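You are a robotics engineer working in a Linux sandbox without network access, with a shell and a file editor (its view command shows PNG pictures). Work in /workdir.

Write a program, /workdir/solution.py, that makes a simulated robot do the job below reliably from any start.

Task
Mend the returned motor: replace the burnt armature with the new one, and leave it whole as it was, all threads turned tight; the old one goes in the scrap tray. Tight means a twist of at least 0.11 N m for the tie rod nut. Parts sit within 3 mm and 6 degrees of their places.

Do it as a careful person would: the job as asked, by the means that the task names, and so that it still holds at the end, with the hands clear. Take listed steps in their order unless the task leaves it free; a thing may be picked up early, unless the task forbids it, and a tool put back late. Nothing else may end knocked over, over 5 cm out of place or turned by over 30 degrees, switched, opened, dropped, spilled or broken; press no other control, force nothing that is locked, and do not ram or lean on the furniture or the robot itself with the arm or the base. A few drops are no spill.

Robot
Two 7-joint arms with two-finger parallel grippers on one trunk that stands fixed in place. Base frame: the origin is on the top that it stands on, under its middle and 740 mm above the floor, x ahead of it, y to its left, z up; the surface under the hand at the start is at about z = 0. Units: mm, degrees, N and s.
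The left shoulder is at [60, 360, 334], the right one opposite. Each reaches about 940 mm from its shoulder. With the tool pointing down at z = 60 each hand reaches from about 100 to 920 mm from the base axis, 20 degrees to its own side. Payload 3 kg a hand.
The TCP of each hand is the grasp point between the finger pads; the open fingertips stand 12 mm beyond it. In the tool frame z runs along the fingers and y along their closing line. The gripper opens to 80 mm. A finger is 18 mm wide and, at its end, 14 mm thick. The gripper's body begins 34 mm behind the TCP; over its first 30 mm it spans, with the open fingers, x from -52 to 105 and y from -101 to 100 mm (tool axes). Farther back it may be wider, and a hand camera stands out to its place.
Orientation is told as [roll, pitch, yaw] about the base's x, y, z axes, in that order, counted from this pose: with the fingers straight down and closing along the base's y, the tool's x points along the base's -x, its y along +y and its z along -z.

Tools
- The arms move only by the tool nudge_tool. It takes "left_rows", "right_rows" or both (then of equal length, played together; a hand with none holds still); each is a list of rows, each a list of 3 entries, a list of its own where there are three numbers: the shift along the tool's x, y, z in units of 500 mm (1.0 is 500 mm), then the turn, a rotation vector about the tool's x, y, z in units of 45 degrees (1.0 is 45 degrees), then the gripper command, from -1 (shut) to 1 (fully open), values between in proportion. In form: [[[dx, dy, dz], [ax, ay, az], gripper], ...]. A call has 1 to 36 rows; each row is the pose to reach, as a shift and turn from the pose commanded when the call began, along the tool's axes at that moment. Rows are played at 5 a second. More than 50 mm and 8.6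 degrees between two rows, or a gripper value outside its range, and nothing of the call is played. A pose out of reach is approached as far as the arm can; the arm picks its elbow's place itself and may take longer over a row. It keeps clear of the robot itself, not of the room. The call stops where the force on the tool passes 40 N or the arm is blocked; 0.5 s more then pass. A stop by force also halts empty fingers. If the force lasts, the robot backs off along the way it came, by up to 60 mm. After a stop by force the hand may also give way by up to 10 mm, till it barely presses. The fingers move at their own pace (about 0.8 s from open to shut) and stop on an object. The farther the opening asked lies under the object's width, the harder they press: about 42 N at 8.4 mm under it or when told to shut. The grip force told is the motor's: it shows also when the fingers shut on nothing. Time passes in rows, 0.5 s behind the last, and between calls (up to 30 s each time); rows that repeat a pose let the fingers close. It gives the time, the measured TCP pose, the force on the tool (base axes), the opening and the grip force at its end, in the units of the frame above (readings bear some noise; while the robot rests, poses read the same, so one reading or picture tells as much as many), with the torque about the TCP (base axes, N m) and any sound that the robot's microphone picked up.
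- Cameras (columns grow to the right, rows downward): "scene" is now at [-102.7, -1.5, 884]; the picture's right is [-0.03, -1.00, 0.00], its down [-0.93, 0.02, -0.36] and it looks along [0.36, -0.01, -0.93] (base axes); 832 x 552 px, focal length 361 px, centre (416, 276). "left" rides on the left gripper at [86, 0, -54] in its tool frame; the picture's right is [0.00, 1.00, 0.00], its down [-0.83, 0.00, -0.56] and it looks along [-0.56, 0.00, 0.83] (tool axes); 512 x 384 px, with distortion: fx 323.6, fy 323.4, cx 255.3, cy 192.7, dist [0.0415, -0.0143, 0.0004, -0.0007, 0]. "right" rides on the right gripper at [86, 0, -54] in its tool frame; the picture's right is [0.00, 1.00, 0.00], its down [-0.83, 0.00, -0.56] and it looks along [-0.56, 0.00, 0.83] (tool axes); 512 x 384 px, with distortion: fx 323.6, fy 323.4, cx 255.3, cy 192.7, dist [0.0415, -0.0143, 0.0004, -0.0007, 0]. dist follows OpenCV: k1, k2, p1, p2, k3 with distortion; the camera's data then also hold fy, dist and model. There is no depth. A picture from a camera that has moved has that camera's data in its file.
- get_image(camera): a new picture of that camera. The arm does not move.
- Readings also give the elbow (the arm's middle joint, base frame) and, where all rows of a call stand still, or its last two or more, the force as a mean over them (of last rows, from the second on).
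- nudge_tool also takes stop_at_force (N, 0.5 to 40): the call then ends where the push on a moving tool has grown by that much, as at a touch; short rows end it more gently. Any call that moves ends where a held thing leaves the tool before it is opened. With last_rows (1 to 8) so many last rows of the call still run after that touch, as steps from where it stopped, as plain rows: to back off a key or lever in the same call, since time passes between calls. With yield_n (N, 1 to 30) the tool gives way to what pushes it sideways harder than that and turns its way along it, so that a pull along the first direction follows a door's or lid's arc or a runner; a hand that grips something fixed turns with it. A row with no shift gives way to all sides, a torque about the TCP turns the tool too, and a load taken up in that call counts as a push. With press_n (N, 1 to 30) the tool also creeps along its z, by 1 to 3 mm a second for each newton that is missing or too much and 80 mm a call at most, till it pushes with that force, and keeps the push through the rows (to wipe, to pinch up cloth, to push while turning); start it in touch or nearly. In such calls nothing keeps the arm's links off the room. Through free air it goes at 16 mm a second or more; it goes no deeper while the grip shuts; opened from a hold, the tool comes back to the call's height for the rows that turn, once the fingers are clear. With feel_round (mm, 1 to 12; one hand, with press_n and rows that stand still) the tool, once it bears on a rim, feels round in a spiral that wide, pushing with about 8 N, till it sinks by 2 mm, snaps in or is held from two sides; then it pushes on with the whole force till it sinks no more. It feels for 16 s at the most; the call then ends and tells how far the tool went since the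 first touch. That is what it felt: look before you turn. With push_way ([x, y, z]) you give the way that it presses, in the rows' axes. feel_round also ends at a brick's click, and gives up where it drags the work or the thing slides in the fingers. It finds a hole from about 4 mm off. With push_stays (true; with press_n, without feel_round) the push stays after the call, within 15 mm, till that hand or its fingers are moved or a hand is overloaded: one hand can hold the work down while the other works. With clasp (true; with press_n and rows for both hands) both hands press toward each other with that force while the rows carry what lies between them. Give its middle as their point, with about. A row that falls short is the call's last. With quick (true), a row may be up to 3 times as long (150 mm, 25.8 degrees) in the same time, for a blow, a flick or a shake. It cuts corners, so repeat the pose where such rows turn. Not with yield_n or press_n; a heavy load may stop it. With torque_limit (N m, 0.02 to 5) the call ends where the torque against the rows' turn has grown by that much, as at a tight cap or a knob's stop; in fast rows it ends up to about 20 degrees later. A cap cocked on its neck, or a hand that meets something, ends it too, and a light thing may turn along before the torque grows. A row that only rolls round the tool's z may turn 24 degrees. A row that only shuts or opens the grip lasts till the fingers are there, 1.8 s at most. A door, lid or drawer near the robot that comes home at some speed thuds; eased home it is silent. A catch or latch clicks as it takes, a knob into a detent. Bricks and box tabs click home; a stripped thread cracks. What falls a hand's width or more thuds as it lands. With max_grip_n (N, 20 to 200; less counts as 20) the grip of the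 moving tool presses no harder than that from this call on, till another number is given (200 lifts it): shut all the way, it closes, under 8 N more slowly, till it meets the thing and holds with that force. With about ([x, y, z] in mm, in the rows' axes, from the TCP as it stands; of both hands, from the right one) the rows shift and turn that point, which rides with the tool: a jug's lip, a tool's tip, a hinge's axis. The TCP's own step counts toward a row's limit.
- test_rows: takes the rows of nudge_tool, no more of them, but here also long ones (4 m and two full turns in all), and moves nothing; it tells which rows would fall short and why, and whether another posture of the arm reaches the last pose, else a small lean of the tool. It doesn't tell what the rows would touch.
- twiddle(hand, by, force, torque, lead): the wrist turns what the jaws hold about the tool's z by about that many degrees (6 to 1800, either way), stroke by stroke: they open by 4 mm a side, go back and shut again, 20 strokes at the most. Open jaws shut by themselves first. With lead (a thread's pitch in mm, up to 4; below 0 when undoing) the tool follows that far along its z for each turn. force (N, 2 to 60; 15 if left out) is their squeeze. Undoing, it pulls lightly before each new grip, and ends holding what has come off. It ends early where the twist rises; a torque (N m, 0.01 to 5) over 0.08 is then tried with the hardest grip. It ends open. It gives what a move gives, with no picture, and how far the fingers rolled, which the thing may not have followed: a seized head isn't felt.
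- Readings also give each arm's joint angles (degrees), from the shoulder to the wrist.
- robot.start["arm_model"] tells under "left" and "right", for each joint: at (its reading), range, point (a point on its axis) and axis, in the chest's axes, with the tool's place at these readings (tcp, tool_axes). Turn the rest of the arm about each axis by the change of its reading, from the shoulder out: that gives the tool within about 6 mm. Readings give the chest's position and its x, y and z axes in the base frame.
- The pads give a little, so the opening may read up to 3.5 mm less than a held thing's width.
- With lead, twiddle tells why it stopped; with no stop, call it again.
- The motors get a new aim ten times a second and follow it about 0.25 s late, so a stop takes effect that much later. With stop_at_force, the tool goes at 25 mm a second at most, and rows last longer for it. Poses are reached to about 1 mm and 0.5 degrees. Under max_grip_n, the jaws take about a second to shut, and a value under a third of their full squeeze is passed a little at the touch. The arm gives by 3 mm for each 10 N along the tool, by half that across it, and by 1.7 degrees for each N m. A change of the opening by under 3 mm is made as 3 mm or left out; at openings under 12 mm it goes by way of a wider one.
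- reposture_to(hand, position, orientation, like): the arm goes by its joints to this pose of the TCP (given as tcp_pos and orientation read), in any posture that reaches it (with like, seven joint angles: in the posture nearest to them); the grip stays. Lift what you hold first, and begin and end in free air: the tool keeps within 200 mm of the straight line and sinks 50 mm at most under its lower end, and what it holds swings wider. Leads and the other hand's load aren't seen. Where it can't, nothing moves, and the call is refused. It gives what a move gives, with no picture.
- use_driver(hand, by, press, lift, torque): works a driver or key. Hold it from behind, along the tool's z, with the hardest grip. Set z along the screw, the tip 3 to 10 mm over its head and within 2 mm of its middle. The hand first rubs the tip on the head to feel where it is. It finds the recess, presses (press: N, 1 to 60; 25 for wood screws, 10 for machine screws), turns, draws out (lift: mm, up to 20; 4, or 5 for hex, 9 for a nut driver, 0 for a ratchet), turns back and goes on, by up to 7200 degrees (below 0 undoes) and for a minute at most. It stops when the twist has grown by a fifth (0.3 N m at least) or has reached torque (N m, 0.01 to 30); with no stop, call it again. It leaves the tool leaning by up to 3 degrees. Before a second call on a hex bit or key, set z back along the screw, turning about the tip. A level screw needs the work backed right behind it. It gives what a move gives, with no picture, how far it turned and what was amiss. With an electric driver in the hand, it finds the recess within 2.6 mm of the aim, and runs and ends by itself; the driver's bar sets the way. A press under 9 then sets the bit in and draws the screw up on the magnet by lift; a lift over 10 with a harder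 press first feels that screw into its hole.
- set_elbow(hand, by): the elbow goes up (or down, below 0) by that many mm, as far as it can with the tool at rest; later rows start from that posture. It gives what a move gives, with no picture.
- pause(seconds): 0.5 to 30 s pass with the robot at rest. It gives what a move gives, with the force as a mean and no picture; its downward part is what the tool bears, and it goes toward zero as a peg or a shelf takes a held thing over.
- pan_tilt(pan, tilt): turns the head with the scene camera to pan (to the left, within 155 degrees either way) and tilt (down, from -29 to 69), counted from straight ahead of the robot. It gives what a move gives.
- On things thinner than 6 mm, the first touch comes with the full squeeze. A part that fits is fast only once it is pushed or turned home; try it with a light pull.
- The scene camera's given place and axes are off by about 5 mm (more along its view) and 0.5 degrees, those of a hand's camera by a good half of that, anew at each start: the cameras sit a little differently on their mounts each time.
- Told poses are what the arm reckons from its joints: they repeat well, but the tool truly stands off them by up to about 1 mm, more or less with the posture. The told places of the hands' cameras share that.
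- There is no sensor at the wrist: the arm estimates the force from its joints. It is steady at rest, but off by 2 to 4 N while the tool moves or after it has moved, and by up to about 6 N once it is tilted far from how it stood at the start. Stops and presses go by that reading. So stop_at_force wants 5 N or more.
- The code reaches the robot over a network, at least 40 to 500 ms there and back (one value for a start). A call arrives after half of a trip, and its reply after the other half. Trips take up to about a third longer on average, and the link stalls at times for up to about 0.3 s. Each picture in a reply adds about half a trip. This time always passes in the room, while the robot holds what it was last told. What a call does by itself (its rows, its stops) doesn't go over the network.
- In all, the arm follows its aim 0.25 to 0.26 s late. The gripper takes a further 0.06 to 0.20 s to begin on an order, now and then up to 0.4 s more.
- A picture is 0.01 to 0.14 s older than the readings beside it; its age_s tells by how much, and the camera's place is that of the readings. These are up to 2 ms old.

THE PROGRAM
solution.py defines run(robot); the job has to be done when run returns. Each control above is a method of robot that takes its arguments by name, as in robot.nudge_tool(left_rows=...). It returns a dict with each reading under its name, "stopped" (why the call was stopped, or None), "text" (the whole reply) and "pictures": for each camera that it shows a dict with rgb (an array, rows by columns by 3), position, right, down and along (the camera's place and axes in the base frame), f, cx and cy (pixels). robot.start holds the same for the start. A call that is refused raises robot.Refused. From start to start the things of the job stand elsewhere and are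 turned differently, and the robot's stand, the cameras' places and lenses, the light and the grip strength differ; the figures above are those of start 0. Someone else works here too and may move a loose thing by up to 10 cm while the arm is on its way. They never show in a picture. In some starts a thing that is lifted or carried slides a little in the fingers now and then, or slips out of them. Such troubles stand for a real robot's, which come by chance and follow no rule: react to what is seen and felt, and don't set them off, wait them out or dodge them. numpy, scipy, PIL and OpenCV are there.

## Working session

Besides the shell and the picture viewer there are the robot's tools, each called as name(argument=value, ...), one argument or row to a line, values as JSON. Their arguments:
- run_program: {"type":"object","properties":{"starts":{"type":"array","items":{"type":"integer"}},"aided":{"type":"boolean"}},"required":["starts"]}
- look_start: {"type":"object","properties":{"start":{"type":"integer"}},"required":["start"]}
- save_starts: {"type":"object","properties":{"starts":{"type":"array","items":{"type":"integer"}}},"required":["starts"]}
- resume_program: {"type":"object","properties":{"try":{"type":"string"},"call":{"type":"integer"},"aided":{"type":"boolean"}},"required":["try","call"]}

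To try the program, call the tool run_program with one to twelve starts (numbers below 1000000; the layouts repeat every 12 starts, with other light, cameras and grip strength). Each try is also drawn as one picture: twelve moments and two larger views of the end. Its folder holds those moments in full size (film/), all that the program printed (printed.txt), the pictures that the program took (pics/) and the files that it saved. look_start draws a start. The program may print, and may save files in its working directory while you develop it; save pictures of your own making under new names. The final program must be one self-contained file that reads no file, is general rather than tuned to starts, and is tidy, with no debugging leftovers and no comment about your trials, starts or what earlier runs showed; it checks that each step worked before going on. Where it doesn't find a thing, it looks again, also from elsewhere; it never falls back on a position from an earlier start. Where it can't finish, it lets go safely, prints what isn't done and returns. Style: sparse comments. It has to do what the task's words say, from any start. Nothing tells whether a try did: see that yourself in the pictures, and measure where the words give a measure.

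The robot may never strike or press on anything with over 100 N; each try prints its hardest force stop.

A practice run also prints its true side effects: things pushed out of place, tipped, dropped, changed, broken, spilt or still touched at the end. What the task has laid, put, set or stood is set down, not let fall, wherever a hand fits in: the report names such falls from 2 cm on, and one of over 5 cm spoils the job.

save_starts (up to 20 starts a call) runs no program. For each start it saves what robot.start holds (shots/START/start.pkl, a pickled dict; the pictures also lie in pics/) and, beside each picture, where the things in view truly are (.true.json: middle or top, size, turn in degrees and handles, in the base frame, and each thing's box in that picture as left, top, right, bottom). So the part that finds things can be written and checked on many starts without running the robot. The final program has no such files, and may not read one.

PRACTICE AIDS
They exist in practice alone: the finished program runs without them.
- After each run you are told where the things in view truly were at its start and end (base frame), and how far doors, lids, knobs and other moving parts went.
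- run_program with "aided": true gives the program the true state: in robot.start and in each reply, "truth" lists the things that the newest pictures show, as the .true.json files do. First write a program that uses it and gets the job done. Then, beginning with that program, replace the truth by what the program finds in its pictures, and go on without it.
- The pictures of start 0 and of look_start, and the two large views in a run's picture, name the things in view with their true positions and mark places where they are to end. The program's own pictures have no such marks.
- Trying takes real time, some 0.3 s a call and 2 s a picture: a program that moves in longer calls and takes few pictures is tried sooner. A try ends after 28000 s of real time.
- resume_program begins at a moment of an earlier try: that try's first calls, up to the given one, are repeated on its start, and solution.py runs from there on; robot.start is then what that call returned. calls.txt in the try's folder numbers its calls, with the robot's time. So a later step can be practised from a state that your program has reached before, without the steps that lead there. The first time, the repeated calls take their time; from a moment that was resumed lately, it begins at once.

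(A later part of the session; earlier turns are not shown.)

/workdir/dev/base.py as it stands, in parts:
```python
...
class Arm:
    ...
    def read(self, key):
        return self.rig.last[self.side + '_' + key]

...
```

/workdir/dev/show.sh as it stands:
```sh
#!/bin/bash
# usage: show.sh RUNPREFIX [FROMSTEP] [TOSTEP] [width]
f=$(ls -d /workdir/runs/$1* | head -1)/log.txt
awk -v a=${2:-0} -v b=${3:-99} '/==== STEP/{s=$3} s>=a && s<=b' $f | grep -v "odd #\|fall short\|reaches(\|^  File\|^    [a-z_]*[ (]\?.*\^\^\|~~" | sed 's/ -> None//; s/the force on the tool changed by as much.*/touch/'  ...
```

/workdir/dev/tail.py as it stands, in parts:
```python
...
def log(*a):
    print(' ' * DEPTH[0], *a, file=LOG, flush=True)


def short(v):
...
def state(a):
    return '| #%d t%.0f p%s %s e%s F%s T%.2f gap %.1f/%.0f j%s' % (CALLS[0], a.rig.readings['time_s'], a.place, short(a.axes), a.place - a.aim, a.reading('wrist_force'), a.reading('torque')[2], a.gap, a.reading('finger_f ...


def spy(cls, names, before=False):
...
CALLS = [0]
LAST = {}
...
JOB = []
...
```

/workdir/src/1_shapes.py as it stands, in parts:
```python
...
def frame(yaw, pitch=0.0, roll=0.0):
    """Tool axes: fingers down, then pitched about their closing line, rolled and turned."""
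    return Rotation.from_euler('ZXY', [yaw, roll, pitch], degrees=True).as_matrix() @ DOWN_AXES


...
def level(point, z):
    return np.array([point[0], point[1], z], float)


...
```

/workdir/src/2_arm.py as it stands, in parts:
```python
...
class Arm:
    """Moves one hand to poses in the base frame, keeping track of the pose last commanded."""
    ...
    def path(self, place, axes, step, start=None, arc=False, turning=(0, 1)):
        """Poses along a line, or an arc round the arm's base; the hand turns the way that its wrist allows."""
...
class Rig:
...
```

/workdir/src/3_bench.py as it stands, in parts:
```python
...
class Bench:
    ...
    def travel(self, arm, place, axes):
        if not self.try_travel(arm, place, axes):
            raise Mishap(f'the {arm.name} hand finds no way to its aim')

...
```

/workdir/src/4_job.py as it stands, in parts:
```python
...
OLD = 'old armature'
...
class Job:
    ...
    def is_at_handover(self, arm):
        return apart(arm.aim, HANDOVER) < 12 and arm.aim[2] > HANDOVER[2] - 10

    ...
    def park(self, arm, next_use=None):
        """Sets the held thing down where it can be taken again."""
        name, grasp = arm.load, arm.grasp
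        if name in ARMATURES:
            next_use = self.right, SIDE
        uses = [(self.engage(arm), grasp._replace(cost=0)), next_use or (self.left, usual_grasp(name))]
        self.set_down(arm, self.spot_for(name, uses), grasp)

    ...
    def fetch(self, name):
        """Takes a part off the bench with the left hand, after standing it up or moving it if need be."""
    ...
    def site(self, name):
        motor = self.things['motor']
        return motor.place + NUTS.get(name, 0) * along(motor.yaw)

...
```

```bash
cd /workdir && sed -n 1,380p src/4_job.py
```

```text
# hang: from the TCP down to the foot of the held part; feeler: the opening at which the fingertips bear on its top.
# entry, on, seat: heights of its foot in the motor where it meets its guide, is surely on it, and is home.
Part = namedtuple('Part', 'shape width height hang feeler entry on seat')
PARTS = {'armature': Part(ARMATURE, 5, 100.7, 97.7, 0, 48, 27, 14),
         'ring': Part(RING, 44, 12, 14, 30, 122, 88, 76),
         'spacer': Part(SPACER, 12, 8, 14.5, 8, 115, 104, 94),
         'bearing': Part(BEARING, 19, 7, 13.5, 8, 115, 113.5, 102),
         'shield': Part(SHIELD, 45, 27, 22, 24, 115, 95, 88),
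         **dict.fromkeys(['first nut', 'second nut'], Part(NUT, 14.5, 14, 15, 0, 122, 120.6, 115))}
OLD = 'old armature'
ARMATURES = 'armature', OLD
SHAPES = {OLD: BURNT, 'tray': TRAY, **{name: part.shape for name, part in PARTS.items()}}
NUTS = {'first nut': -ROD, 'second nut': ROD}
LYING = {'spacer': LYING_SPACER, **dict.fromkeys(NUTS, LYING_NUT)}
PITCH, THREAD, STROKE = 0.7, 4.5, 262.0
TIGHT = 0.18
FINGERTIP = 12.1
GROOVE = 5.5  # with this hang the bearing's edge catches in the pads' groove, which holds a hard pull

# Heights on an armature that stands in the motor.
TIP, CORE, SHAFT_TOP = 14.0, 59.0, 114.7
FINGER_TOP = 72.5  # of the right hand, when it holds the core

# The right hand holds an armature upright with the middle of its core at HANDOVER.
HANDOVER = np.array([320.0, 100.0, 350.0])
UPRIGHT = frame(-90, 115)
WAY_IN = [np.array([400.0, -80.0, 380.0]), HANDOVER - 30 * UPRIGHT[:, 2] - [0, 60, 0], HANDOVER - 30 * UPRIGHT[:, 2]]
SIDE = Grasp(CORE_RADIUS * UP - 2 * frame(180, 25)[:, 2], 30, 46, 180, 25)

# Where a part is tried when it doesn't go on, in the tool frame; it can slide in the fingers only along x.
HOPS = [np.zeros(3)] + [0.9 * along(angle) for angle in (0, 180, 60, 240, 120, 300)]
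HOPS += [sign * offset * along(0) for offset in (2, 3.5, 5, 6.5, 8) for sign in (1, -1)]


def at_handover(height):
    """The place at the handover of what stands at this height in the motor."""
    return HANDOVER + (height - CORE) * UP


def usual_grasp(name):
    part = PARTS[name]
    return Grasp(part.hang * UP, part.width, part.width + 16)


class Job:
    def __init__(self, robot):
        self.rig, self.bench = Rig(robot), Bench()
        self.left, self.right, self.things = self.rig.left, self.rig.right, self.bench.things
        self.loose = {'armature'}
        self.askew = {}  # loose things that are 'lying', 'upturned' or in an 'unclear' position
        self.looked_for, self.doubted, self.seats = set(), [], {}
        self.fell_at, self.scene_shift = HANDOVER, np.zeros(3)

    # Sharing the bench

    def is_sideways(self):
        return self.right.aim_axes[2, 2] > -0.7

    def is_at_handover(self, arm):
        return apart(arm.aim, HANDOVER) < 12 and arm.aim[2] > HANDOVER[2] - 10

    def swing_right(self, angle):
        arm = self.right
        angle -= direction(arm.aim - arm.base) - direction(arm.gate - arm.base)
        if abs(angle) > 3:
            arm.swing(angle)

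    def withdraw(self):
        """Takes the right hand back from the handover to its gate."""
        arm = self.right
        if self.is_sideways() and arm.aim[1] > arm.gate[1] + 5:
            for place in WAY_IN[::-1] + [arm.gate]:
                if place[1] < arm.aim[1] - 1:
                    arm.move(place, UPRIGHT, 8 if place is WAY_IN[-1] else 15)

    def present(self):
        """Brings the right hand in sideways to the handover, under the left one."""
        left, right = self.left, self.right
        if self.is_at_handover(right):
            return
        self.withdraw()
        if not self.is_sideways():
            if apart(right.aim, right.rest) > 50:
                self.bench.travel(right, right.gate, frame(-90))
            right.reposture(right.gate, -90)
            right.move(right.gate, UPRIGHT)
        if not left.load:
            self.bench.travel(left, at_handover(180), frame(180 if right.load == 'armature' else -90))
        self.swing_right(0)
        for place in WAY_IN:
            right.move(place, UPRIGHT, 10 if place is WAY_IN[-1] else 15)
        if right.feel(HANDOVER - 2 * UPRIGHT[:, 2]):
            raise Mishap('the right hand met something at the handover')

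    def engage(self, arm):
        """Gets the other hand out of this one's way."""
        left, right = self.left, self.right
        if self.is_sideways():
            if right.load and self.is_at_handover(left):
                left.rise(at_handover(180)[2], 8)
            self.withdraw()
            if right.load and arm is left:
                self.swing_right(-70)
                return arm
            if arm is right:
                self.bench.retire(left)
            self.swing_right(0)
            right.move(right.gate, frame(-90))
        self.bench.retire(right if arm is left else left)
        return arm

    def hand_for(self, place):
        left, right = (arm.ease(level(place, 15), -arm.twist(place, 0), DOWN_AXES) for arm in (self.left, self.right))
        return self.engage(self.left if left > min(right, 12) or self.right.load else self.right)

    # Looking

    def overview(self, pan):
        self.rig.call('pan_tilt', pan=pan, tilt=62)
        return View(self.rig.call('get_image', camera='scene')['pictures']['scene'], self.scene_shift)

    def survey(self):
        self.things.clear()
        self.scene_shift = np.zeros(3)
        for arm in (self.right, self.left):
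            arm.move([min(arm.aim[0], 470), arm.aim[1], max(arm.aim[2], 320)], step=25)
            self.bench.retire(arm)
        middle, needed = np.array([250.0, 0.0, 0.0]), {'motor', 'tray', 'armature', 'leaflet'}
        for pan in (0, 20, -20):
            scene = self.overview(pan)
            leaflet = scene.match(LEAFLET, middle + [120, -100, 0], np.arange(-30, 31, 3.0), 280, 4, 8)
            sights = {'motor': scene.search(MOTOR, middle, 300), 'tray': scene.search(TRAY, middle, 420),
                      'armature': scene.search(ARMATURE, middle, 420),
                      'leaflet': scene.refine(LEAFLET, leaflet.place, leaflet.yaw, 20),
                      'left bin': scene.match(BIN, middle + [290, 480, 0], [0.0], 220, 4, 8),
                      'right bin': scene.match(BIN, middle - [-290, 580, 0], [0.0], 220, 4, 8)}
            self.things.update({name: fit for name, fit in sights.items()
                                if fit.score > 0.27 and name not in self.things})
            if needed <= set(self.things):
                break
        if 'motor' not in self.things:
            raise Mishap('the motor is not in sight')

        rough = self.things['motor']
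        self.bench.travel(self.left, level(rough.place, 300), frame(-90))
        view = self.left.look()
        stand = view.search(STAND, rough.place, 300)
        motor = self.calibrate(view.search(MOTOR, rough.place, 40))
        self.scene_shift = motor.place - rough.place
        for name, fit in self.things.items():
            self.things[name] = fit._replace(place=fit.place + self.scene_shift)
        self.things['motor'] = motor._replace(yaw=wrap(motor.yaw + 90, 180) - 90)
        if stand.score > 0.5:
            self.things['stand'] = stand
        for name in sorted({'tray', 'armature'} - set(self.things)):
            self.find(name, self.sightings(name, middle))

    def views(self, arm, place, top):
        """Two pictures with the hand half a turn apart, so that errors of the camera's mount cancel.

        Where the hand has no room to turn, there is only one.
        """
        z, middle, count = self.bench.spin_height(place, top + 56), -arm.twist(place, 0), 0
        if z is not None:
            pitch = max(0.0, 27 - np.degrees(np.arctan2(86, z + 54 - top)))
            for twist in (90, -90) if arm.wrist > 0 else (-90, 90):
                if self.bench.try_travel(arm, level(place, z), frame(middle + twist, pitch)):
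                    count += 1
                    yield arm.look()
        if not count:
            yield self.bench.look_at(arm, level(place, top), 170)

    def calibrate(self, motor):
        """Finds how the left camera truly sits on its hand, from the motor's known size and height."""
        arm = self.left
        arm.camera_shift = np.zeros(3)
        views = [(view.picture, arm.axes) for view in self.views(arm, motor.place, 129)]
        lifts = np.arange(-10.5, 11, 1.5)
        scores = sum(np.array([view.refine(MOTOR, motor.place + lift * UP, motor.yaw, 14).score for lift in lifts])
                     for view in (View(picture, rows=CLEAR_ROWS) for picture, _ in views))
        arm.camera_shift[2] = np.interp(summit(scores), np.arange(len(lifts)), lifts)
        for _ in range(2):
            fits = [View(picture, axes @ arm.camera_shift, CLEAR_ROWS).locate(MOTOR, motor, 14) for picture, axes in views]
            motor = mean_fit(fits, MOTOR)
            arm.camera_shift += views[0][1].T @ (motor.place - fits[0].place)
        if motor.score < 0.4 or len(views) < 2:
            raise Mishap('the motor is not where it seemed to be')
        return motor

    def measure(self, arm, shape, guess, reach=8.0):
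        """The exact place of a thing near a guess, if it is there and both views agree on it."""
        fits = []
        for view in self.views(arm, guess.place, guess.place[2] + height_of(shape)):
            fits.append(view.locate(shape, fits[0] if fits else guess, reach))
            if fits[-1].score < shape.least:
                return None
        return mean_fit(fits, shape) if apart(fits[0].place, fits[-1].place) < (6 if arm is self.left else 14) else None

    def isolate(self, view, name):
        others = {'motor', 'stand', 'leaflet', 'left bin', 'right bin', 'tray', *self.loose} - {name}
        return self.bench.blot(view, others & set(self.things) - ({'tray'} if name in ARMATURES else set()))

    def hunt(self, last, everywhere):
        """Views from two sides of a thing's last place, then of the whole bench: (view, middle, reach)."""
        arm = self.right if last[1] < -300 and last[0] > 300 and not self.right.load else self.left
        for count in range(2):
            yield self.bench.look_at(self.engage(arm), last, 330, arm.yaw if count else None), last, 200
        if everywhere:
            self.bench.retire(self.engage(self.left))
            for y in (-250, 250):
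                yield self.overview(y / 15), np.array([230.0, y, 0.0]), 370
            places = [np.array([x, y, 0.0]) for x in (130, 350) for y in (-280, -80, 120, 320)]
            for place in sorted(places, key=partial(apart, last)):
                yield self.bench.look_at(self.engage(self.left), place, 330), place, 200

    def sightings(self, name, last, everywhere=True):
        for view, middle, reach in self.hunt(level(last, 0), everywhere):
            self.isolate(view, name)
            for _ in range(2):
                fit = view.search(SHAPES[name], middle, reach, self.bench.vacant)
                if fit.score < SEEN:
                    break
                yield fit
                view.blot(post(12, 0, 14) + fit.place)

    def look_over(self, arm, name, guess):
        """Looks straight down on a thing that may lie anyhow, and notes how it does."""
        shape = SHAPES[name]
        view = self.isolate(self.bench.look_at(arm, level(guess.place, 10), 150 if name in LYING else 210), name)
        fit = view.search(shape, guess.place, 25)
        if fit.score < 0.8 * shape.least:
            return None
        self.askew[name] = 'unclear'
        if name in LYING and view.discord(shape, fit) > 2:
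            self.askew[name] = 'lying'
            return view.trace(LYING[name], fit.place)
        return fit

    def examine(self, arm, name, guess):
        fit = None if name in self.askew else self.measure(arm, SHAPES[name], guess, 14)
        rough = fit or self.look_over(arm, name, guess)
        if rough and self.askew.get(name) == 'unclear':
            fit = self.measure(arm, SHAPES[name], rough, 14)
            if fit:
                del self.askew[name]
            if fit and name in NUTS:
                view = arm.look()
                if view.discord(UPTURNED_NUT, fit) < view.discord(NUT, fit):
                    self.askew[name] = 'upturned'
        return fit or rough

    def find(self, name, guesses=None):
        """Measures where a loose thing lies and tells which hand is over it."""
        if guesses is None:
            guesses = chain([self.things[name]], self.sightings(name, self.things[name].place))
        for guess in guesses:
            arm = self.hand_for(guess.place)
            fit = self.examine(arm, name, guess)
            if fit:
                self.things[name] = fit
                return arm
        raise Unseen(f'the {name} is not in sight')

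    def confirm(self, arm, name):
        """A last look before the hand goes down, unless a doubt of this place has already proved wrong."""
        fit = self.things[name]
        check = arm.look().refine(SHAPES[name], fit.place, fit.yaw, 12)
        if check.score < SEEN or apart(check.place, fit.place) > 8:
            if all(apart(fit.place, place) > 5 for place in self.doubted):
                self.doubted.append(fit.place)
                raise Mishap(f'the {name} seems to have moved')

    # Handling things on the bench

    def take(self, arm, name, grasp, slack=2.5):
        place, axes = grasp.pose(*self.things[name][1:])
        self.bench.failed.append((place, axes))
        arm.jaws(grasp.opening)
        self.bench.travel(arm, place + 45 * UP, axes)
        if name not in self.askew:
            self.confirm(arm, name)
        if arm.feel(place) and arm.place[2] > place[2] + (8 if name in self.askew else 3):
            self.askew[name] = 'unclear'
            raise Mishap(f'the hand met something beside the {name}')
        skew = wrap(grasp.yaw, 90) * (name in ARMATURES)
        arm.close_on(grasp.width, min(slack + 1, 0.7 * grasp.width), slack + 0.5 * abs(skew))
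        self.bench.failed.pop()
        arm.hold(name, self.things.pop(name), grasp._replace(yaw=grasp.yaw - skew))
        self.loose.remove(name)
        arm.rise(place[2] + 40, 8)

    def pick(self, arm, name, grasps):
        """Takes a thing in whichever of these ways there is room for, with the other hand if need be."""
        other = self.right if arm is self.left else self.left
        try:
            grasp = self.bench.best_grasp(arm, grasps, name)
        except Cramped:
            if other.load:
                raise
            arm = self.engage(other)
            self.bench.enter(arm)
            grasp = self.bench.best_grasp(arm, grasps, name)
        self.take(arm, name, grasp, 6)
        return arm

    def set_down(self, arm, spot, grasp):
        name, (place, axes) = arm.load, grasp.pose(spot.place, spot.yaw)
        self.bench.travel(arm, place + 35 * UP, axes)
        arm.feel(level(place, max(place[2] - 2, FINGERTIP + 1)))
        if arm.place[2] > place[2] + 5 + 0.55 * grasp.width:
            self.things[f'obstacle {len(self.things)}'] = spot
            raise Mishap(f'something lies in the way of the {name}')
        self.things[name] = spot
        self.loose.add(name)
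        arm.release(arm.gap + 16)
        arm.rise(place[2] + 45, 10)

    def spot_for(self, name, uses):
        """A free place at which each (arm, grasp) of uses can handle the thing; the first puts it there."""
        arm, grasp = uses[0]
        self.bench.enter(arm)
        keep_clear = None
        if name != 'armature' and 'armature' in self.things:
            place, axes = SIDE.pose(*self.things['armature'][1:])
            keep_clear = place + hand_points(SIDE.opening) @ axes.T
        tried = []
        for spot in self.bench.free_spots(name, uses, keep_clear):
            if all(apart(spot.place, other.place) + abs(wrap(spot.yaw - other.yaw)) / 4 > 40 for other in tried):
                if self.bench.reaches(arm, *grasp.pose(spot.place, spot.yaw)):
                    return spot
                tried.append(spot)
        raise Mishap(f'there is no room for the {name}')

    def park(self, arm, next_use=None):
        """Sets the held thing down where it can be taken again."""
        name, grasp = arm.load, arm.grasp
        if name in ARMATURES:
            next_use = self.right, SIDE
        uses = [(self.engage(arm), grasp._replace(cost=0)), next_use or (self.left, usual_grasp(name))]
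        self.set_down(arm, self.spot_for(name, uses), grasp)

    def tip_over(self, arm, name):
        """Gives a small part a quarter turn, a lying nut so that its collar comes down; tells whether there was room."""
        part = PARTS[name]
        yaws = range(0, 360, 30) if self.askew[name] == 'upturned' else [180] if name in NUTS else [0, 180]
        try:
            grasp = self.bench.best_grasp(arm, [tipping_grasp(part, yaw, 45) for yaw in yaws], name)
        except Cramped:
            return False
        self.take(arm, name, grasp, 6)
        arm.grasp = tipping_grasp(part, 0, -25)
        self.park(arm, (arm, tipping_grasp(part, 0, 45)))
        return True

    def fetch(self, name):
        """Takes a part off the bench with the left hand, after standing it up or moving it if need be."""
        part = PARTS[name]
        for _ in range(9):
            arm = self.find(name)
            toppled = self.askew.get(name) in ('lying', 'upturned')
            if toppled and self.tip_over(arm, name):
                continue
            arm = self.pick(arm, name, round_grasps(part))
            if arm is self.left and name not in self.askew and arm.grasp.cost == 0 and abs(arm.gap - part.width) < 3:
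                return
            self.park(arm, (self.left, tipping_grasp(part, 180, 45)) if toppled else None)
        raise Mishap(f'the {name} does not stay upright')

    def pick_armature(self, arm, name):
        """The ring on the old armature leaves only its core and its long end free."""
        grasps = armature_grasps()
        if name == OLD and 'ring' not in self.loose:
            grasps = [grasp for grasp in grasps if grasp.site[0] <= 0 and abs(wrap(grasp.yaw, 180)) <= 10]
        return self.pick(arm, name, grasps)

    def is_ready(self, name):
        fit = self.things[name]
        return name not in self.askew and self.bench.merit(self.right, SIDE, fit.place, fit.yaw, [name]) >= 6
```

```bash
cd /workdir && sed -n 380,740p src/4_job.py
```

```text
        return name not in self.askew and self.bench.merit(self.right, SIDE, fit.place, fit.yaw, [name]) >= 6

    def lay_ready(self, name):
        """Sees to it that the right hand can take an armature by its core."""
        if name not in self.loose:
            raise Unseen(f'the {name} is lost')
        arm = self.find(name)
        if not self.is_ready(name):
            self.park(self.pick_armature(arm, name))
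            self.askew.pop(name, None)
            self.find(name)

    def take_by_core(self, name):
        self.lay_ready(name)
        self.take(self.engage(self.right), name, SIDE)

    def plan_bench(self):
        if 'armature' not in self.loose or not self.is_ready('armature'):
            self.lay_ready('armature')
        for name in ('ring', 'shield'):
            self.things[name] = self.spot_for(name, [(self.engage(self.left), usual_grasp(name))])

    # Work at the motor

    def site(self, name):
        motor = self.things['motor']
        return motor.place + NUTS.get(name, 0) * along(motor.yaw)

    def measure_site(self, name):
        """The housing sits loose in its nest, so it is measured anew by its tie rods."""
        motor = self.things['motor']
        if name in NUTS:
            tip = self.measure(self.engage(self.left), ROD_TIP, Fit(0, self.site(name), 0))
            fit = tip and motor._replace(place=motor.place + tip.place - self.site(name))
        else:
            fit = self.measure(self.engage(self.left), RODS, motor)
        if not fit:
            raise Mishap('the tie rods are not in sight')
        self.things['motor'] = fit

    def touch(self, place, yaw, opening, lowest, force=7.0):
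        """Lowers the left fingertips from a place, tells the height at which they stopped, and comes back."""
        arm = self.left
        self.bench.travel(arm, place, frame(yaw))
        arm.jaws(opening)
        arm.feel(level(place, lowest + FINGERTIP), force, 1.5)
        height = arm.place[2] - FINGERTIP
        arm.rise(max(place[2], arm.aim[2] + 10), 10)
        return height

    def probe(self, name, force=7.0):
        """Presses on a part in the motor and tells the height of its foot."""
        part, site = PARTS[name], self.site(name)
        self.engage(self.left)
        foot = self.touch(level(site, 175 if name == 'shield' else 160), self.things['motor'].yaw, part.feeler,
                          part.seat + part.height - 3 - 0.4 * force, force) - part.height
        if foot < part.seat - 3:
            self.rig.missing = self.rig.missing or {name: site}
            raise Mishap(f'the {name} is not on the motor')
        return foot

    def probe_held(self, yaw):
        """How far the armature at the handover has slid up in the right hand."""
        top = at_handover(SHAFT_TOP)
        return self.touch(at_handover(160), yaw, 0, top[2] - 14, 6) - top[2]

    def grip_at(self, place, yaw, opening):
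        arm = self.left
        arm.jaws(opening)
        self.bench.travel(arm, place + 35 * UP, frame(yaw))
        if arm.feel(place):
            raise Mishap('the fingers met something on their way down')
        return arm

    def reach_nut(self, name, foot, twist):
        arm, site = self.left, self.site(name)
        arm.jaws(24)
        self.bench.travel(arm, level(site, 160), frame(twist - arm.twist(site, 0)))
        if arm.feel(level(site, foot + PARTS[name].hang)):
            raise Mishap(f'the fingers did not pass the {name}')

    def turn_nut(self, name, foot, goal):
        """Runs a nut along its thread from one height to another, stroke by stroke."""
        arm, angle = self.left, (foot - goal) / PITCH * 360
        count = int(abs(angle) / STROKE) + 1
        self.reach_nut(name, foot, angle / count / 2)
        for _ in range(count):
            arm.close_on(PARTS[name].width)
            met = arm.roll(angle / count, PITCH, **({'torque_limit': 0.3} if angle > 0 else {}))
            arm.jaws(24)
            if met:
                break
            arm.roll(-angle / count)

    def unscrew(self, name, foot):
        arm = self.left
        self.turn_nut(name, foot, max(self.seats.setdefault(name, foot) + THREAD, foot + 0.1))
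        if not any('come off' in arm.twiddle(by=-720, lead=-PITCH, force=40, torque=0.4)[0] for _ in range(4)):
            raise Mishap(f'the {name} does not come off')

    def take_off(self, name):
        """Takes a part off the motor and sets it down on the bench."""
        arm, part = self.left, PARTS[name]
        if name in self.loose:
            return
        foot, yaw = self.probe(name), self.things['motor'].yaw
        if name in NUTS:
            self.unscrew(name, foot)
            foot = arm.place[2] - part.hang
        else:
            self.grip_at(level(self.site(name), foot + part.hang), yaw, part.width + 14).close_on(part.width)
        arm.hold(name, Fit(1, level(arm.place, foot), yaw), usual_grasp(name))
        arm.rise(134 + part.hang, 4)
        self.park(arm)

    def hand_over_old(self):
        """The bearing sits tight on the shaft, so armature, spacer and ring come out with it."""
        left, right, part, motor = self.left, self.right, PARTS['bearing'], self.things['motor']
        if OLD in self.loose:
            return
        if not left.load:
            foot = self.probe('bearing')
            self.grip_at(level(motor.place, foot + GROOVE), motor.yaw, part.width + 14).close_on(part.width)
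            left.hold(OLD, motor._replace(place=level(motor.place, foot - part.seat + TIP)))
        if not self.is_at_handover(left):
            left.rise(170, 4)
            left.rise(237, 10)
            self.bench.travel(left, at_handover(part.seat + GROOVE), frame(-90))
        right.jaws(52)
        self.present()
        right.close_on(30)
        right.hold(OLD, Fit(1, at_handover(TIP), 0), SIDE)
        left.hold('bearing', Fit(1, at_handover(part.seat), -90), usual_grasp('bearing'))

    def strip(self, name, foot):
        """Draws a part off the old armature, which the right hand holds."""
        arm, part = self.left, PARTS[name]
        if name in self.loose:
            return
        if OLD in self.loose:
            self.take_by_core(OLD)
        if self.right.load != OLD:
            raise Mishap('the right hand has lost the old armature')
        if not arm.load:
            self.present()
            foot = max(foot + self.probe_held(-90) + 1, FINGER_TOP)
            self.grip_at(at_handover(foot + (GROOVE if name == 'bearing' else part.hang)), -90, 1.8 * part.width + 4)
            self.rig.missing[name] = self.rig.missing.get(name, self.fell_at)
            arm.close_on(part.width, over=32 if name == 'ring' else 2.5)
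            del self.rig.missing[name]
            arm.hold(name, Fit(1, at_handover(foot), -90), usual_grasp(name))
        if name == 'bearing':
            arm.move(arm.aim + 35.5 * UP, step=1, free=False)
        elif arm.feel(at_handover(SHAFT_TOP + part.hang + 12)):
            arm.release(1.8 * part.width + 4)
            raise Mishap(f'the {name} sticks on the shaft')
        self.park(arm)

    def look_into_tray(self, arm):
        """Measures the tray anew and tells whether the old armature lies in it."""
        view = self.bench.look_at(self.engage(arm), self.things['tray'].place, 330)
        tray = view.search(TRAY, self.things['tray'].place, 140)
        if tray.score > SEEN:
            self.things['tray'] = tray
        else:
            tray = self.things['tray']
        fit = view.search(SCRAP, tray.place, 70)
        return fit.score > SCRAP.least and (abs((fit.place - tray.place) @ turn(tray.yaw))[:2] < [65, 45]).all()

    def lay_in_tray(self, arm):
        self.look_into_tray(arm)
        tray, arm.hang = self.things['tray'], 40
        held = SIDE._replace(site=19 * UP, pitch=14) if arm.grasp.pitch >= SIDE.pitch else arm.grasp
        lay = [held._replace(site=turn(half + skew) @ held.site + [x, 0, 4], yaw=held.yaw + half + skew,
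                             cost=(abs(skew) + abs(x)) / 10)
               for half in (0, 180) for skew in range(-40, 41, 20) for x in (-18, 0, 18)]
        grasp = self.bench.best_grasp(arm, lay, 'tray')
        place, axes = grasp.pose(tray.place, tray.yaw)
        self.bench.travel(arm, place + 130 * UP, axes)
        self.confirm(arm, 'tray')
        self.set_down(arm, tray, grasp)

    def scrap_old(self):
        arm = self.right if self.right.load else self.left
        if OLD in self.loose:
            if self.look_into_tray(arm):
                return
            arm = self.pick_armature(self.find(OLD), OLD)
        if arm.load != OLD:
            raise Mishap('the old armature is lost')
        try:
            self.lay_in_tray(arm)
        except Cramped:
            self.park(arm)
            raise
        if not self.look_into_tray(arm):
            raise Mishap('the old armature is not seen in the tray')

    def hand_over_new(self):
        """The left hand takes the shaft crosswise to the right one's jaws, which leaves it straight both ways."""
        left, right, part = self.left, self.right, PARTS['armature']
        self.take_by_core('armature')
        self.present()
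        foot = TIP + self.probe_held(180)
        self.grip_at(at_handover(foot + part.hang), 180, 29).close_on(part.width)
        left.hold('armature', Fit(1, level(left.place, at_handover(foot)[2]), 0))
        right.release(52)

    def lower_onto(self, name):
        """Lowers the held part onto its guide; where it lands on an edge, it tries again close by."""
        arm, part, site = self.engage(self.left), PARTS[name], self.site(name)
        axes = frame(self.things['motor'].yaw + (wrap(arm.skew, 180) if part.shape.period == 180 else 0))
        self.bench.travel(arm, level(site, 140 + arm.hang), axes)
        if name == 'bearing':
            # It sinks by only 2 mm before it binds, so its face is first felt against the shaft's end.
            arm.move(level(site, SHAFT_TOP + 10 + arm.hang) + 6 * axes[:, 1], step=8)
            if arm.feel(arm.aim - 16 * UP, 6, 1):
                arm.hang = arm.foot[2] = arm.place[2] - SHAFT_TOP
            arm.move(arm.aim + 8 * UP, step=4, free=False)
        elif arm.feel(level(site, part.entry + 3 + arm.hang)):
            arm.hang = arm.foot[2] = arm.place[2] - part.entry
        for hop in HOPS[:None if name == 'armature' else 9]:
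            arm.settle(level(site, part.entry + 2) + axes @ hop, axes, arm.foot)
            arm.feel(level(arm.aim, part.seat + arm.hang - 4), 6, 1.5)
            if arm.place[2] - arm.hang < part.on:
                return
            arm.move(level(arm.aim, part.entry + 4 + arm.hang), step=4, free=False)
        self.askew[name] = 'unclear'
        raise Mishap(f'the {name} does not go on')

    def fit(self, name):
        arm, part = self.left, PARTS[name]
        if name in self.loose:
            self.measure_site(name)
            if name == 'armature':
                self.hand_over_new()
            else:
                self.fetch(name)
        if arm.load:
            self.lower_onto(name)
            if name == 'bearing':
                arm.feel(level(arm.aim, part.seat + arm.hang - 2), 20, 1)
            arm.release(part.width + 14)
            arm.rise(160, 10)
        foot = self.probe(name, 30 if name == 'bearing' else 7)
        if name in NUTS:
            foot = self.run_down(name, foot)
        if foot > self.seats.get(name, part.seat) + 1.8:
            if name not in ('armature', 'bearing'):
                self.take_off(name)
                self.askew[name] = 'unclear'
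            raise Mishap(f'the {name} does not go home')

    def run_down(self, name, foot):
        """Stops just short of the end shield, which one tight nut alone would tilt."""
        for _ in range(6):
            if foot < self.seats[name] + 0.65 or foot > PARTS[name].on:
                break
            self.turn_nut(name, foot, self.seats[name] + 0.4)
            self.left.rise(160, 10)
            foot = self.probe(name)
        return foot

    def tighten(self):
        """Tightens the nuts in turn, a little at a time, until neither gives any more."""
        arm, firm = self.engage(self.left), 0
        for count, name in enumerate(list(NUTS) * 8):
            self.reach_nut(name, self.seats[name], 100)
            stopped, rolled = arm.twiddle(by=130, lead=PITCH, force=40, torque=TIGHT if count < 10 else 0.8 * TIGHT)
            arm.rise(160, 10)
            if 'twist' in stopped or 'too hard' in stopped:
                firm = firm + 1 if rolled < 40 else 1
            else:
                firm = 0
            if firm == 2:
                return
        raise Mishap('the nuts do not get tight')

    def finish(self):
        fit = self.measure(self.engage(self.left), MOTOR, self.things['motor'])
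        self.bench.retire(self.left)
        if not fit:
            raise Mishap('the motor does not look whole')

    # Troubles

    def free_hands(self):
        """Lifts the hands out of whatever they were at, and sets down what they can."""
        for arm in (self.left, self.right):
            if not arm.load and not (arm is self.right and self.is_sideways()):
                opening, height = (58, at_handover(180)[2]) if self.is_at_handover(arm) else (20, 170)
                arm.jaws(max(arm.gap + 6, opening))
                arm.rise(height, 8)
        for arm in (self.left, self.right):
            if arm.load in PARTS and arm.grasp:
                arm.rise(134 + arm.hang, 5)
                self.park(arm)

    def recover(self):
        self.free_hands()
        for name, last in list(self.rig.missing.items()):
            if name in SHAPES and name not in self.loose:
                first = name not in self.looked_for
                self.looked_for.add(name)
                self.askew[name] = 'unclear'
                self.things.pop(name, None)
                try:
                    self.find(name, self.sightings(name, last, not first))
                except Unseen:
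                    continue
                self.loose.add(name)
                self.fell_at = self.things[name].place
            self.looked_for.discard(name)
            del self.rig.missing[name]

    def attempt(self, what, step):
        self.rig.missing, self.looked_for = {}, set()
        for count in range(10):
            try:
                if count:
                    self.recover()
                step()
                return True
            except Mishap as mishap:
                print(f'Trouble in "{what}": {mishap}')
        return False

    def let_go(self, arm):
        if self.engage(arm).load:
            grasp = arm.grasp or Grasp(arm.hang * UP, 30, 46)
            self.set_down(arm, self.spot_for(OLD, [(arm, grasp)]), grasp)
        self.bench.retire(arm)

    def give_up(self):
        for step in [self.free_hands, partial(self.let_go, self.left), partial(self.let_go, self.right)] * 2:
            try:
                step()
            except Mishap as mishap:
                print(f'Trouble in letting go: {mishap}')

    def steps(self):
        return [('find the things', self.survey), ('lay the new armature ready', self.plan_bench),
                *[(f'take off the {name}', partial(self.take_off, name)) for name in (*NUTS, 'shield')],
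                ('take out the old armature', self.hand_over_old),
                *[(f'take off the {name}', partial(self.strip, name, foot))
                  for name, foot in (('bearing', 102), ('spacer', 94), ('ring', 73.5))],
                ('scrap the old armature', self.scrap_old),
                *[(f'fit the {name}', partial(self.fit, name)) for name in PARTS],
                ('tighten the nuts', self.tighten), ('check the motor', self.finish)]


def run(robot):
    job = Job(robot)
    steps = job.steps()
    for count, (what, step) in enumerate(steps):
        if not job.attempt(what, step):
            job.give_up()
            print('Not done:', ', '.join(what for what, _ in steps[count:]))
            return
    print('The motor is mended and the burnt armature is in the scrap tray.')
```

```bash
cd /workdir && cat dev/tail.py dev/x_drop.py dev/build.py dev/b.sh; ls runs | tail -20
```

```text
# ---- dev tail ----
import pickle, base64, functools, traceback, time as _time
np.set_printoptions(suppress=True, precision=2, linewidth=250)
LOG = open('log.txt', 'w')
DEPTH = [0]


def log(*a):
    print(' ' * DEPTH[0], *a, file=LOG, flush=True)


def short(v):
    if isinstance(v, Fit):
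        return 'Fit(%.2f %s %.1f)' % (v.score, v.place, v.yaw)
    if isinstance(v, Shape):
        return next((k for k, s in globals().items() if s is v), 'shape')
    if isinstance(v, Arm):
        return v.name[0].upper()
    if isinstance(v, Grasp):
        return 'Grasp(%s %s)' % (v.site, np.array(v[1:]))
    if isinstance(v, np.ndarray) and v.shape == (3, 3):
        return 'ypr%s' % Rotation.from_matrix(v @ DOWN_AXES).as_euler('ZXY', degrees=True)[[0, 2, 1]].round(1)
    if isinstance(v, (list, tuple)) and len(v) > 4:
        return '[%d]' % len(v)
    if isinstance(v, (list, tuple)):
        return '(' + ' '.join(map(short, v)) + ')'
    if isinstance(v, (float, np.floating)):
        return '%.2f' % v
    if isinstance(v, (View, Job, Bench)):
        return ''
    return str(v)


def state(a):
    return '| #%d t%.0f p%s %s e%s F%s T%.2f gap %.1f/%.0f j%s' % (CALLS[0], a.rig.readings['time_s'], a.place, short(a.axes), a.place - a.aim, a.reading('wrist_force'), a.reading('torque')[2], a.gap, a.reading('finger_force'), a.reading('joint angles')[[0, 2, 4, 6]].astype(int))


def spy(cls, names, before=False):
    for n in names.split():
        if not hasattr(cls, n):
            continue
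        def make(f, n=n):
            @functools.wraps(f)
            def g(self, *a, **k):
                head = '%s%s(%s)' % (short(self) + '.' if cls is Arm else '', n, ' '.join([short(x) for x in a] + ['%s=%s' % (x, short(y)) for x, y in k.items()]))
                if before:
                    log('>', head)
                    DEPTH[0] += 1
                try:
                    r = f(self, *a, **k)
                except Mishap as m:
                    log('!!', head, m, state(self) if cls is Arm else '')
                    raise
                finally:
                    if before:
                        DEPTH[0] -= 1
                if not before or r is not None:
                    log(head if not before else '< ' + n, '->', short(r), state(self) if cls is Arm else '')
                if n in TRUTH_AFTER:
                    truth()
                return r
            return g
        setattr(cls, n, make(getattr(cls, n)))


CALLS = [0]
LAST = {}
SHOWN = {}
TRUTH_AFTER = {'look'}


def truth():
    for t in LAST.get('truth', []):
        if any(n in t['name'] for n in ('leaflet', 'bin')):
            continue
        c = t.get('centre') or t.get('top')
        line = '%s %s yaw %s tilt %s' % (t['name'], c, t.get('yaw'), t.get('tilt'))
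        if line not in SHOWN:
            SHOWN[line] = 1
            log('      truth', line)


_call = Rig.call


def call(self, control, **arguments):
    CALLS[0] += 1
    r = _call(self, control, **arguments)
    LAST.update(r)
    if control == 'twiddle':
        log('   TWIDDLE', ' / '.join(l for l in r['text'].split('\n') if not l.startswith(('left_', 'right_', 'chest', 'head', 'time', 'truth')))[:500])
    if r.get('stopped'):
        log('   STOP #%d' % CALLS[0], control, r['stopped'][:150])
    odd = {k: v for k, v in r.items() if not k.startswith(('left_', 'right_', 'left j', 'right j', 'chest', 'head', 'time', 'text', 'truth', 'pict', 'stop', 'taken', 'every row'))}
    if odd:
        log('   odd #%d' % CALLS[0], str(odd)[:260])
    return r


Rig.call = call
spy(Arm, 'feel settle close_on release twiddle look reposture hold roll')
spy(View, 'locate search')
spy(Bench, 'best_grasp reaches')
spy(Job, ' '.join(n for n in vars(Job) if not n.startswith('_') and n not in ('steps', 'site', 'views', 'attempt', 'sightings', 'spare_is_ready', 'overview', 'is_sideways', 'is_ready', 'core_grasp', 'is_at_handover', 'engage', 'hand_for', 'swing_right', 'withdraw') and callable(getattr(Job, n))), True)

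_steps, _init, _run = Job.steps, Job.__init__, run
ARM_KEYS = 'aim aim_axes doubt grip load foot skew hang camera_shift held_gap grasp'.split()


def dump(job):
    plain = lambda v: ('Fit', tuple(v)) if isinstance(v, Fit) else v
    return dict(calls=CALLS[0], things={k: tuple(v) for k, v in job.things.items()},
                arms=[{k: (tuple(a.grasp) if k == 'grasp' and a.grasp else getattr(a, k)) for k in ARM_KEYS if hasattr(a, k)} for a in (job.left, job.right)],
                rest={k: plain(v) for k, v in vars(job).items() if k not in ('rig', 'bench', 'left', 'right', 'things')})


def steps(self):
    out, states = [], {}
    for i, (what, step) in enumerate(_steps(self)):
        def go(i=i, what=what, step=step):
            log('==== STEP', i, what, 'after call', CALLS[0], 't', self.rig.readings['time_s'])
            if i not in states:
                states[i] = pickle.dumps(dump(self))
                pickle.dump(states, open('states.pkl', 'wb'))
            return step()
        if FIRST <= i <= FINAL:
            out.append((what, go))
    return out


def init(self, robot):
    _init(self, robot)
    JOB.append(self)
    if STATE:
        s = pickle.loads(base64.b64decode(STATE))
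        CALLS[0] = s['calls']
        self.things.update({k: Fit(*v) for k, v in s['things'].items()})
        for a, d in zip((self.left, self.right), s['arms']):
            vars(a).update(d)
            a.grasp = a.grasp and (SIDE if a.grasp[1:5] == SIDE[1:5] else Grasp(*a.grasp))
        vars(self).update({k: Fit(*v[1]) if isinstance(v, tuple) and v[:1] == ('Fit',) else v for k, v in s['rest'].items()})


JOB = []
Job.steps, Job.__init__ = steps, init


def run(robot):
    try:
        _run(robot)
        log('==== END calls', CALLS[0], 't', LAST.get('time_s'))
    except Exception:
        log('==== CRASH', traceback.format_exc())
        print('CRASH', traceback.format_exc()[-300:])
        for cam in ('left', 'right', 'scene'):
            JOB[0].rig.call('get_image', camera=cam)
            truth()

# ---- dev: practice drops ----
DROP_P, DROP_MAX, DROP_SEED, DROP_ONLY = 0.3, 5, 1, None
class Dropper:
    def __init__(self, robot):
        self.robot, self.count, self.fuse = robot, 0, {}
        self.rng = np.random.default_rng(int(abs(robot.start['left_tcp_pos'][0]) * 100) + DROP_SEED)
    def __getattr__(self, k):
        return getattr(self.robot, k)
    def nudge_tool(self, **a):
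        job = JOB[0]
        for arm in (job.left, job.right):
            rows = a.get(arm.name + '_rows')
            if rows and arm.load and arm.name in self.fuse and self.fuse[arm.name][1] == arm.load:
                n, name, at = self.fuse[arm.name]
                if n < len(rows) and not (job.left.load == 'bearing' and job.is_at_handover(job.right) and arm is job.left and arm.aim[2] < 420):
                    n = max(n, 0)
                    del self.fuse[arm.name]
                    self.count += 1
                    g = min((arm.gap + 7) / 40 - 1, 1)
                    k = min(n + 1, len(rows) - 1)
                    rows = rows[:min(n, 31)] + [rows[min(n, 31)][:2] + [g]] + [rows[min(k, 32)][:2] + [g]] * 2 + [rows[min(k, 32)][:2] + [-1.0]]
                    r = dict(self.robot.nudge_tool(**{arm.name + '_rows': rows}))
                    r['stopped'] = 'the held thing left the tool (DROP)'
                    log('#### DROP', name, arm.name, np.round(r[arm.name + '_tcp_pos']), 'gap', r[arm.name + '_finger_gap'])
                    print('DROP', name, np.round(r[arm.name + '_tcp_pos']).astype(int))
                    return r
                self.fuse[arm.name][0] -= len(rows)
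        return self.robot.nudge_tool(**a)
_rig_init, _hold = Rig.__init__, Arm.hold
def rig_init(self, robot):
    _rig_init(self, Dropper(robot))
def hold(self, name, fit, grasp=None):
    _hold(self, name, fit, grasp)
    d = self.rig.robot
    d.fuse.pop(self.name, None)
    if d.count < DROP_MAX and d.rng.random() < DROP_P and (not DROP_ONLY or any(k in name for k in DROP_ONLY)):
        d.fuse[self.name] = [int(d.rng.integers(4, 55)), name, self.place]
Rig.__init__, Arm.hold = rig_init, hold
_probe_held = Job.probe_held
def probe_held(self, yaw):
    r = _probe_held(self, yaw)
    self.rig.call('get_image', camera='right'); truth(); log('R at', self.right.place, self.right.aim)
    return r
Job.probe_held = probe_held
# usage: build.py [final] | [first=N] [last=N] [from=RUN] [extra=FILE]
import sys, glob, pickle, base64
opt = dict(a.split('=') if '=' in a else (a, 1) for a in sys.argv[1:])
s = ''.join(open(f).read() for f in sorted(glob.glob('/workdir/src/*.py')))
if 'final' not in opt:
    first, state = int(opt.get('first', 0)), ''
    if 'from' in opt:
        run = glob.glob('/workdir/runs/%s*' % opt['from'])[0]
        raw = pickle.load(open(run + '/states.pkl', 'rb'))[first]
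        state = base64.b64encode(raw).decode()
        print('resume', run.split('/')[-1], 'call', pickle.loads(raw)['calls'])
    s += '\n\nFIRST, FINAL, STATE = %d, %d, %r\n' % (first, int(opt.get('last', 99)), state)
    if 'extra' in opt:
        s += open(opt['extra']).read()
    s += open('/workdir/dev/tail.py').read()
compile(s, 'solution.py', 'exec')
open('/workdir/solution.py', 'w').write(s)
print(len(s.split('\n')), 'lines')
#!/bin/bash
# usage: b.sh RUN FROM TO [grep -v extra] [width]
/workdir/dev/show.sh $1 ${2:-0} ${3:-99} 900 | grep -v "reposture(\[\|\.look()\|truth scrap\|> measure\|> confirm\|\.hold(\|STOP.*touch\|> spot_for\|> present\|free_hands\|> recover\|${4:-XXXX}" | sed 's/ypr\[[^]]*\] e\[[^]]*\]//; s/ j\[.*//; s/<function[^>]*>[^>]*>[^>]*>//; s/<generator[^>]*>//; s/  */ /g; s/\[ /[/g' | cut -c1-${5:-150}
038_start104
038_start105
038_start106
038_start107
038_start96
038_start97
038_start98
038_start99
039_start108
039_start109
039_start110
039_start111
039_start112
039_start113
039_start114
039_start115
039_start116
039_start117
039_start118
039_start119
```

```bash
cd /workdir && cat > dev/x_drop.py <<'EOF'

# ---- dev: practice drops ----
DROP_P, DROP_MAX, DROP_SEED, DROP_ONLY, DROP_ROWS = 0.3, 3, 1, None, (4, 55)
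class Dropper:
    def __init__(self, robot):
        self.robot, self.count, self.fuse = robot, 0, {}
        self.rng = np.random.default_rng(int(abs(robot.start['left_tcp_pos'][0]) * 100) + DROP_SEED)
    def __getattr__(self, k):
        return getattr(self.robot, k)
    def nudge_tool(self, **a):
        job = JOB[0]
        for arm in (job.left, job.right):
            rows = a.get(arm.name + '_rows')
            if rows and arm.load and arm.name in self.fuse and self.fuse[arm.name][1] == arm.load:
                n, name, at = self.fuse[arm.name]
                feet = [(arm.aim + arm.aim_axes @ r[0] * 500)[2] - arm.hang for r in rows]
                n = next((i for i in range(max(n, 0), len(rows)) if feet[i] > 25), None)
                if n is not None and not (job.left.load == 'bearing' and job.is_at_handover(job.right) and arm is job.left and arm.aim[2] < 420):
                    del self.fuse[arm.name]
                    self.count += 1
                    g = min((arm.gap + 7) / 40 - 1, 1)
                    k = min(n + 1, len(rows) - 1)
                    rows = rows[:min(n, 31)] + [rows[min(n, 31)][:2] + [g]] + [rows[min(k, 32)][:2] + [g]] * 2 + [rows[min(k, 32)][:2] + [-1.0]]
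                    r = dict(self.robot.nudge_tool(**{arm.name + '_rows': rows}))
                    r['stopped'] = 'the held thing left the tool (DROP)'
                    log('#### DROP', name, arm.name, np.round(r[arm.name + '_tcp_pos']), 'gap', r[arm.name + '_finger_gap'])
                    return r
                self.fuse[arm.name][0] -= len(rows)
        return self.robot.nudge_tool(**a)
_rig_init, _hold = Rig.__init__, Arm.hold
def rig_init(self, robot):
    _rig_init(self, Dropper(robot))
def hold(self, name, fit, grasp=None):
    _hold(self, name, fit, grasp)
    d = self.rig.robot
    d.fuse.pop(self.name, None)
    if name == OLD:
        return
    if d.count < DROP_MAX and d.rng.random() < DROP_P and (not DROP_ONLY or any(k in name for k in DROP_ONLY)):
        d.fuse[self.name] = [int(d.rng.integers(*DROP_ROWS)), name, self.place]
Rig.__init__, Arm.hold = rig_init, hold
EOF
cat dev/x_drop.py > dev/x_nut.py && cat >> dev/x_nut.py <<'EOF'
DROP_P = 0
def cycle(self, k, done={}):
    name = 'first nut'
    self.fetch(name)
    log('#### FETCHED', k)
    if k not in done and k < 5:
        done[k] = 1
        d = self.rig.robot
        d.fuse['left'] = [int(d.rng.integers(0, 16)), name, None]
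    self.bench.travel(self.left, level(self.site(name), 140 + self.left.hang), frame(-90))
    self.park(self.left)
_all_steps = Job.steps
def nut_steps(self):
    return _all_steps(self)[:3] + [('cycle %d' % k, partial(cycle, self, k)) for k in range(6)]
Job.steps = nut_steps
EOF
python - <<'EOF'
import sys; sys.path.insert(0,'dev')
s=open('dev/tail.py').read()
s=s.replace("'swing_right', 'withdraw')","'swing_right', 'withdraw', 'hunt', 'isolate')")
s=s.replace("spy(View, 'locate search')","spy(View, 'locate search discord trace')")
s=s.replace("""                    log(head if not before else '< ' + n, '->', short(r), state(self) if cls is Arm else '')""","""                    log(head if not before else '< ' + n, '->', short(r), state(self) if cls is Arm else getattr(self, 'askew', None) or '')""")
s=s.replace("""        log('   STOP #%d' % CALLS[0], control, r['stopped'][:150])""","""        log('   STOP #%d' % CALLS[0], control, r['stopped'][:150])
        if 'left the tool' in r['stopped']:
            log('#### SLIP', self.left.load, self.left.place, self.right.load, self.right.place, r['time_s'])""")
s=s.replace("""        CALLS[0] = s['calls']""","""        CALLS[0] = s['calls']""")
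s=s.replace("""    LAST.update(r)
""","""    LAST.update(r)
    if control == 'get_image':
        PICS[0] += 1
        log('   pic', PICS[0], arguments['camera'])
""").replace("CALLS = [0]\n","CALLS, PICS = [0], [0]\n")
open('dev/tail.py','w').write(s)
EOF
ls runs/039_start108/pics | head -8; python dev/build.py extra=dev/x_nut.py; cat dev/show.sh
```

```text
000_left.json
000_left.png
000_right.json
000_right.png
000_scene.json
000_scene.png
012_scene.json
012_scene.png
1711 lines
#!/bin/bash
# usage: show.sh RUNPREFIX [FROMSTEP] [TOSTEP] [width]
f=$(ls -d /workdir/runs/$1* | head -1)/log.txt
awk -v a=${2:-0} -v b=${3:-99} '/==== STEP/{s=$3} s>=a && s<=b' $f | grep -v "odd #\|fall short\|reaches(\|^  File\|^    [a-z_]*[ (]\?.*\^\^\|~~" | sed 's/ -> None//; s/the force on the tool changed by as much.*/touch/' | cut -c1-${4:-190}
```

```bash
cd /workdir && python - <<'EOF'
s=open('dev/tail.py').read()
s=s.replace("""    if control == 'get_image':
        PICS[0] += 1
        log('   pic', PICS[0], arguments['camera'])
""","")
open('dev/tail.py','w').write(s)
EOF
python dev/build.py extra=dev/x_nut.py
```

```text
1708 lines
```

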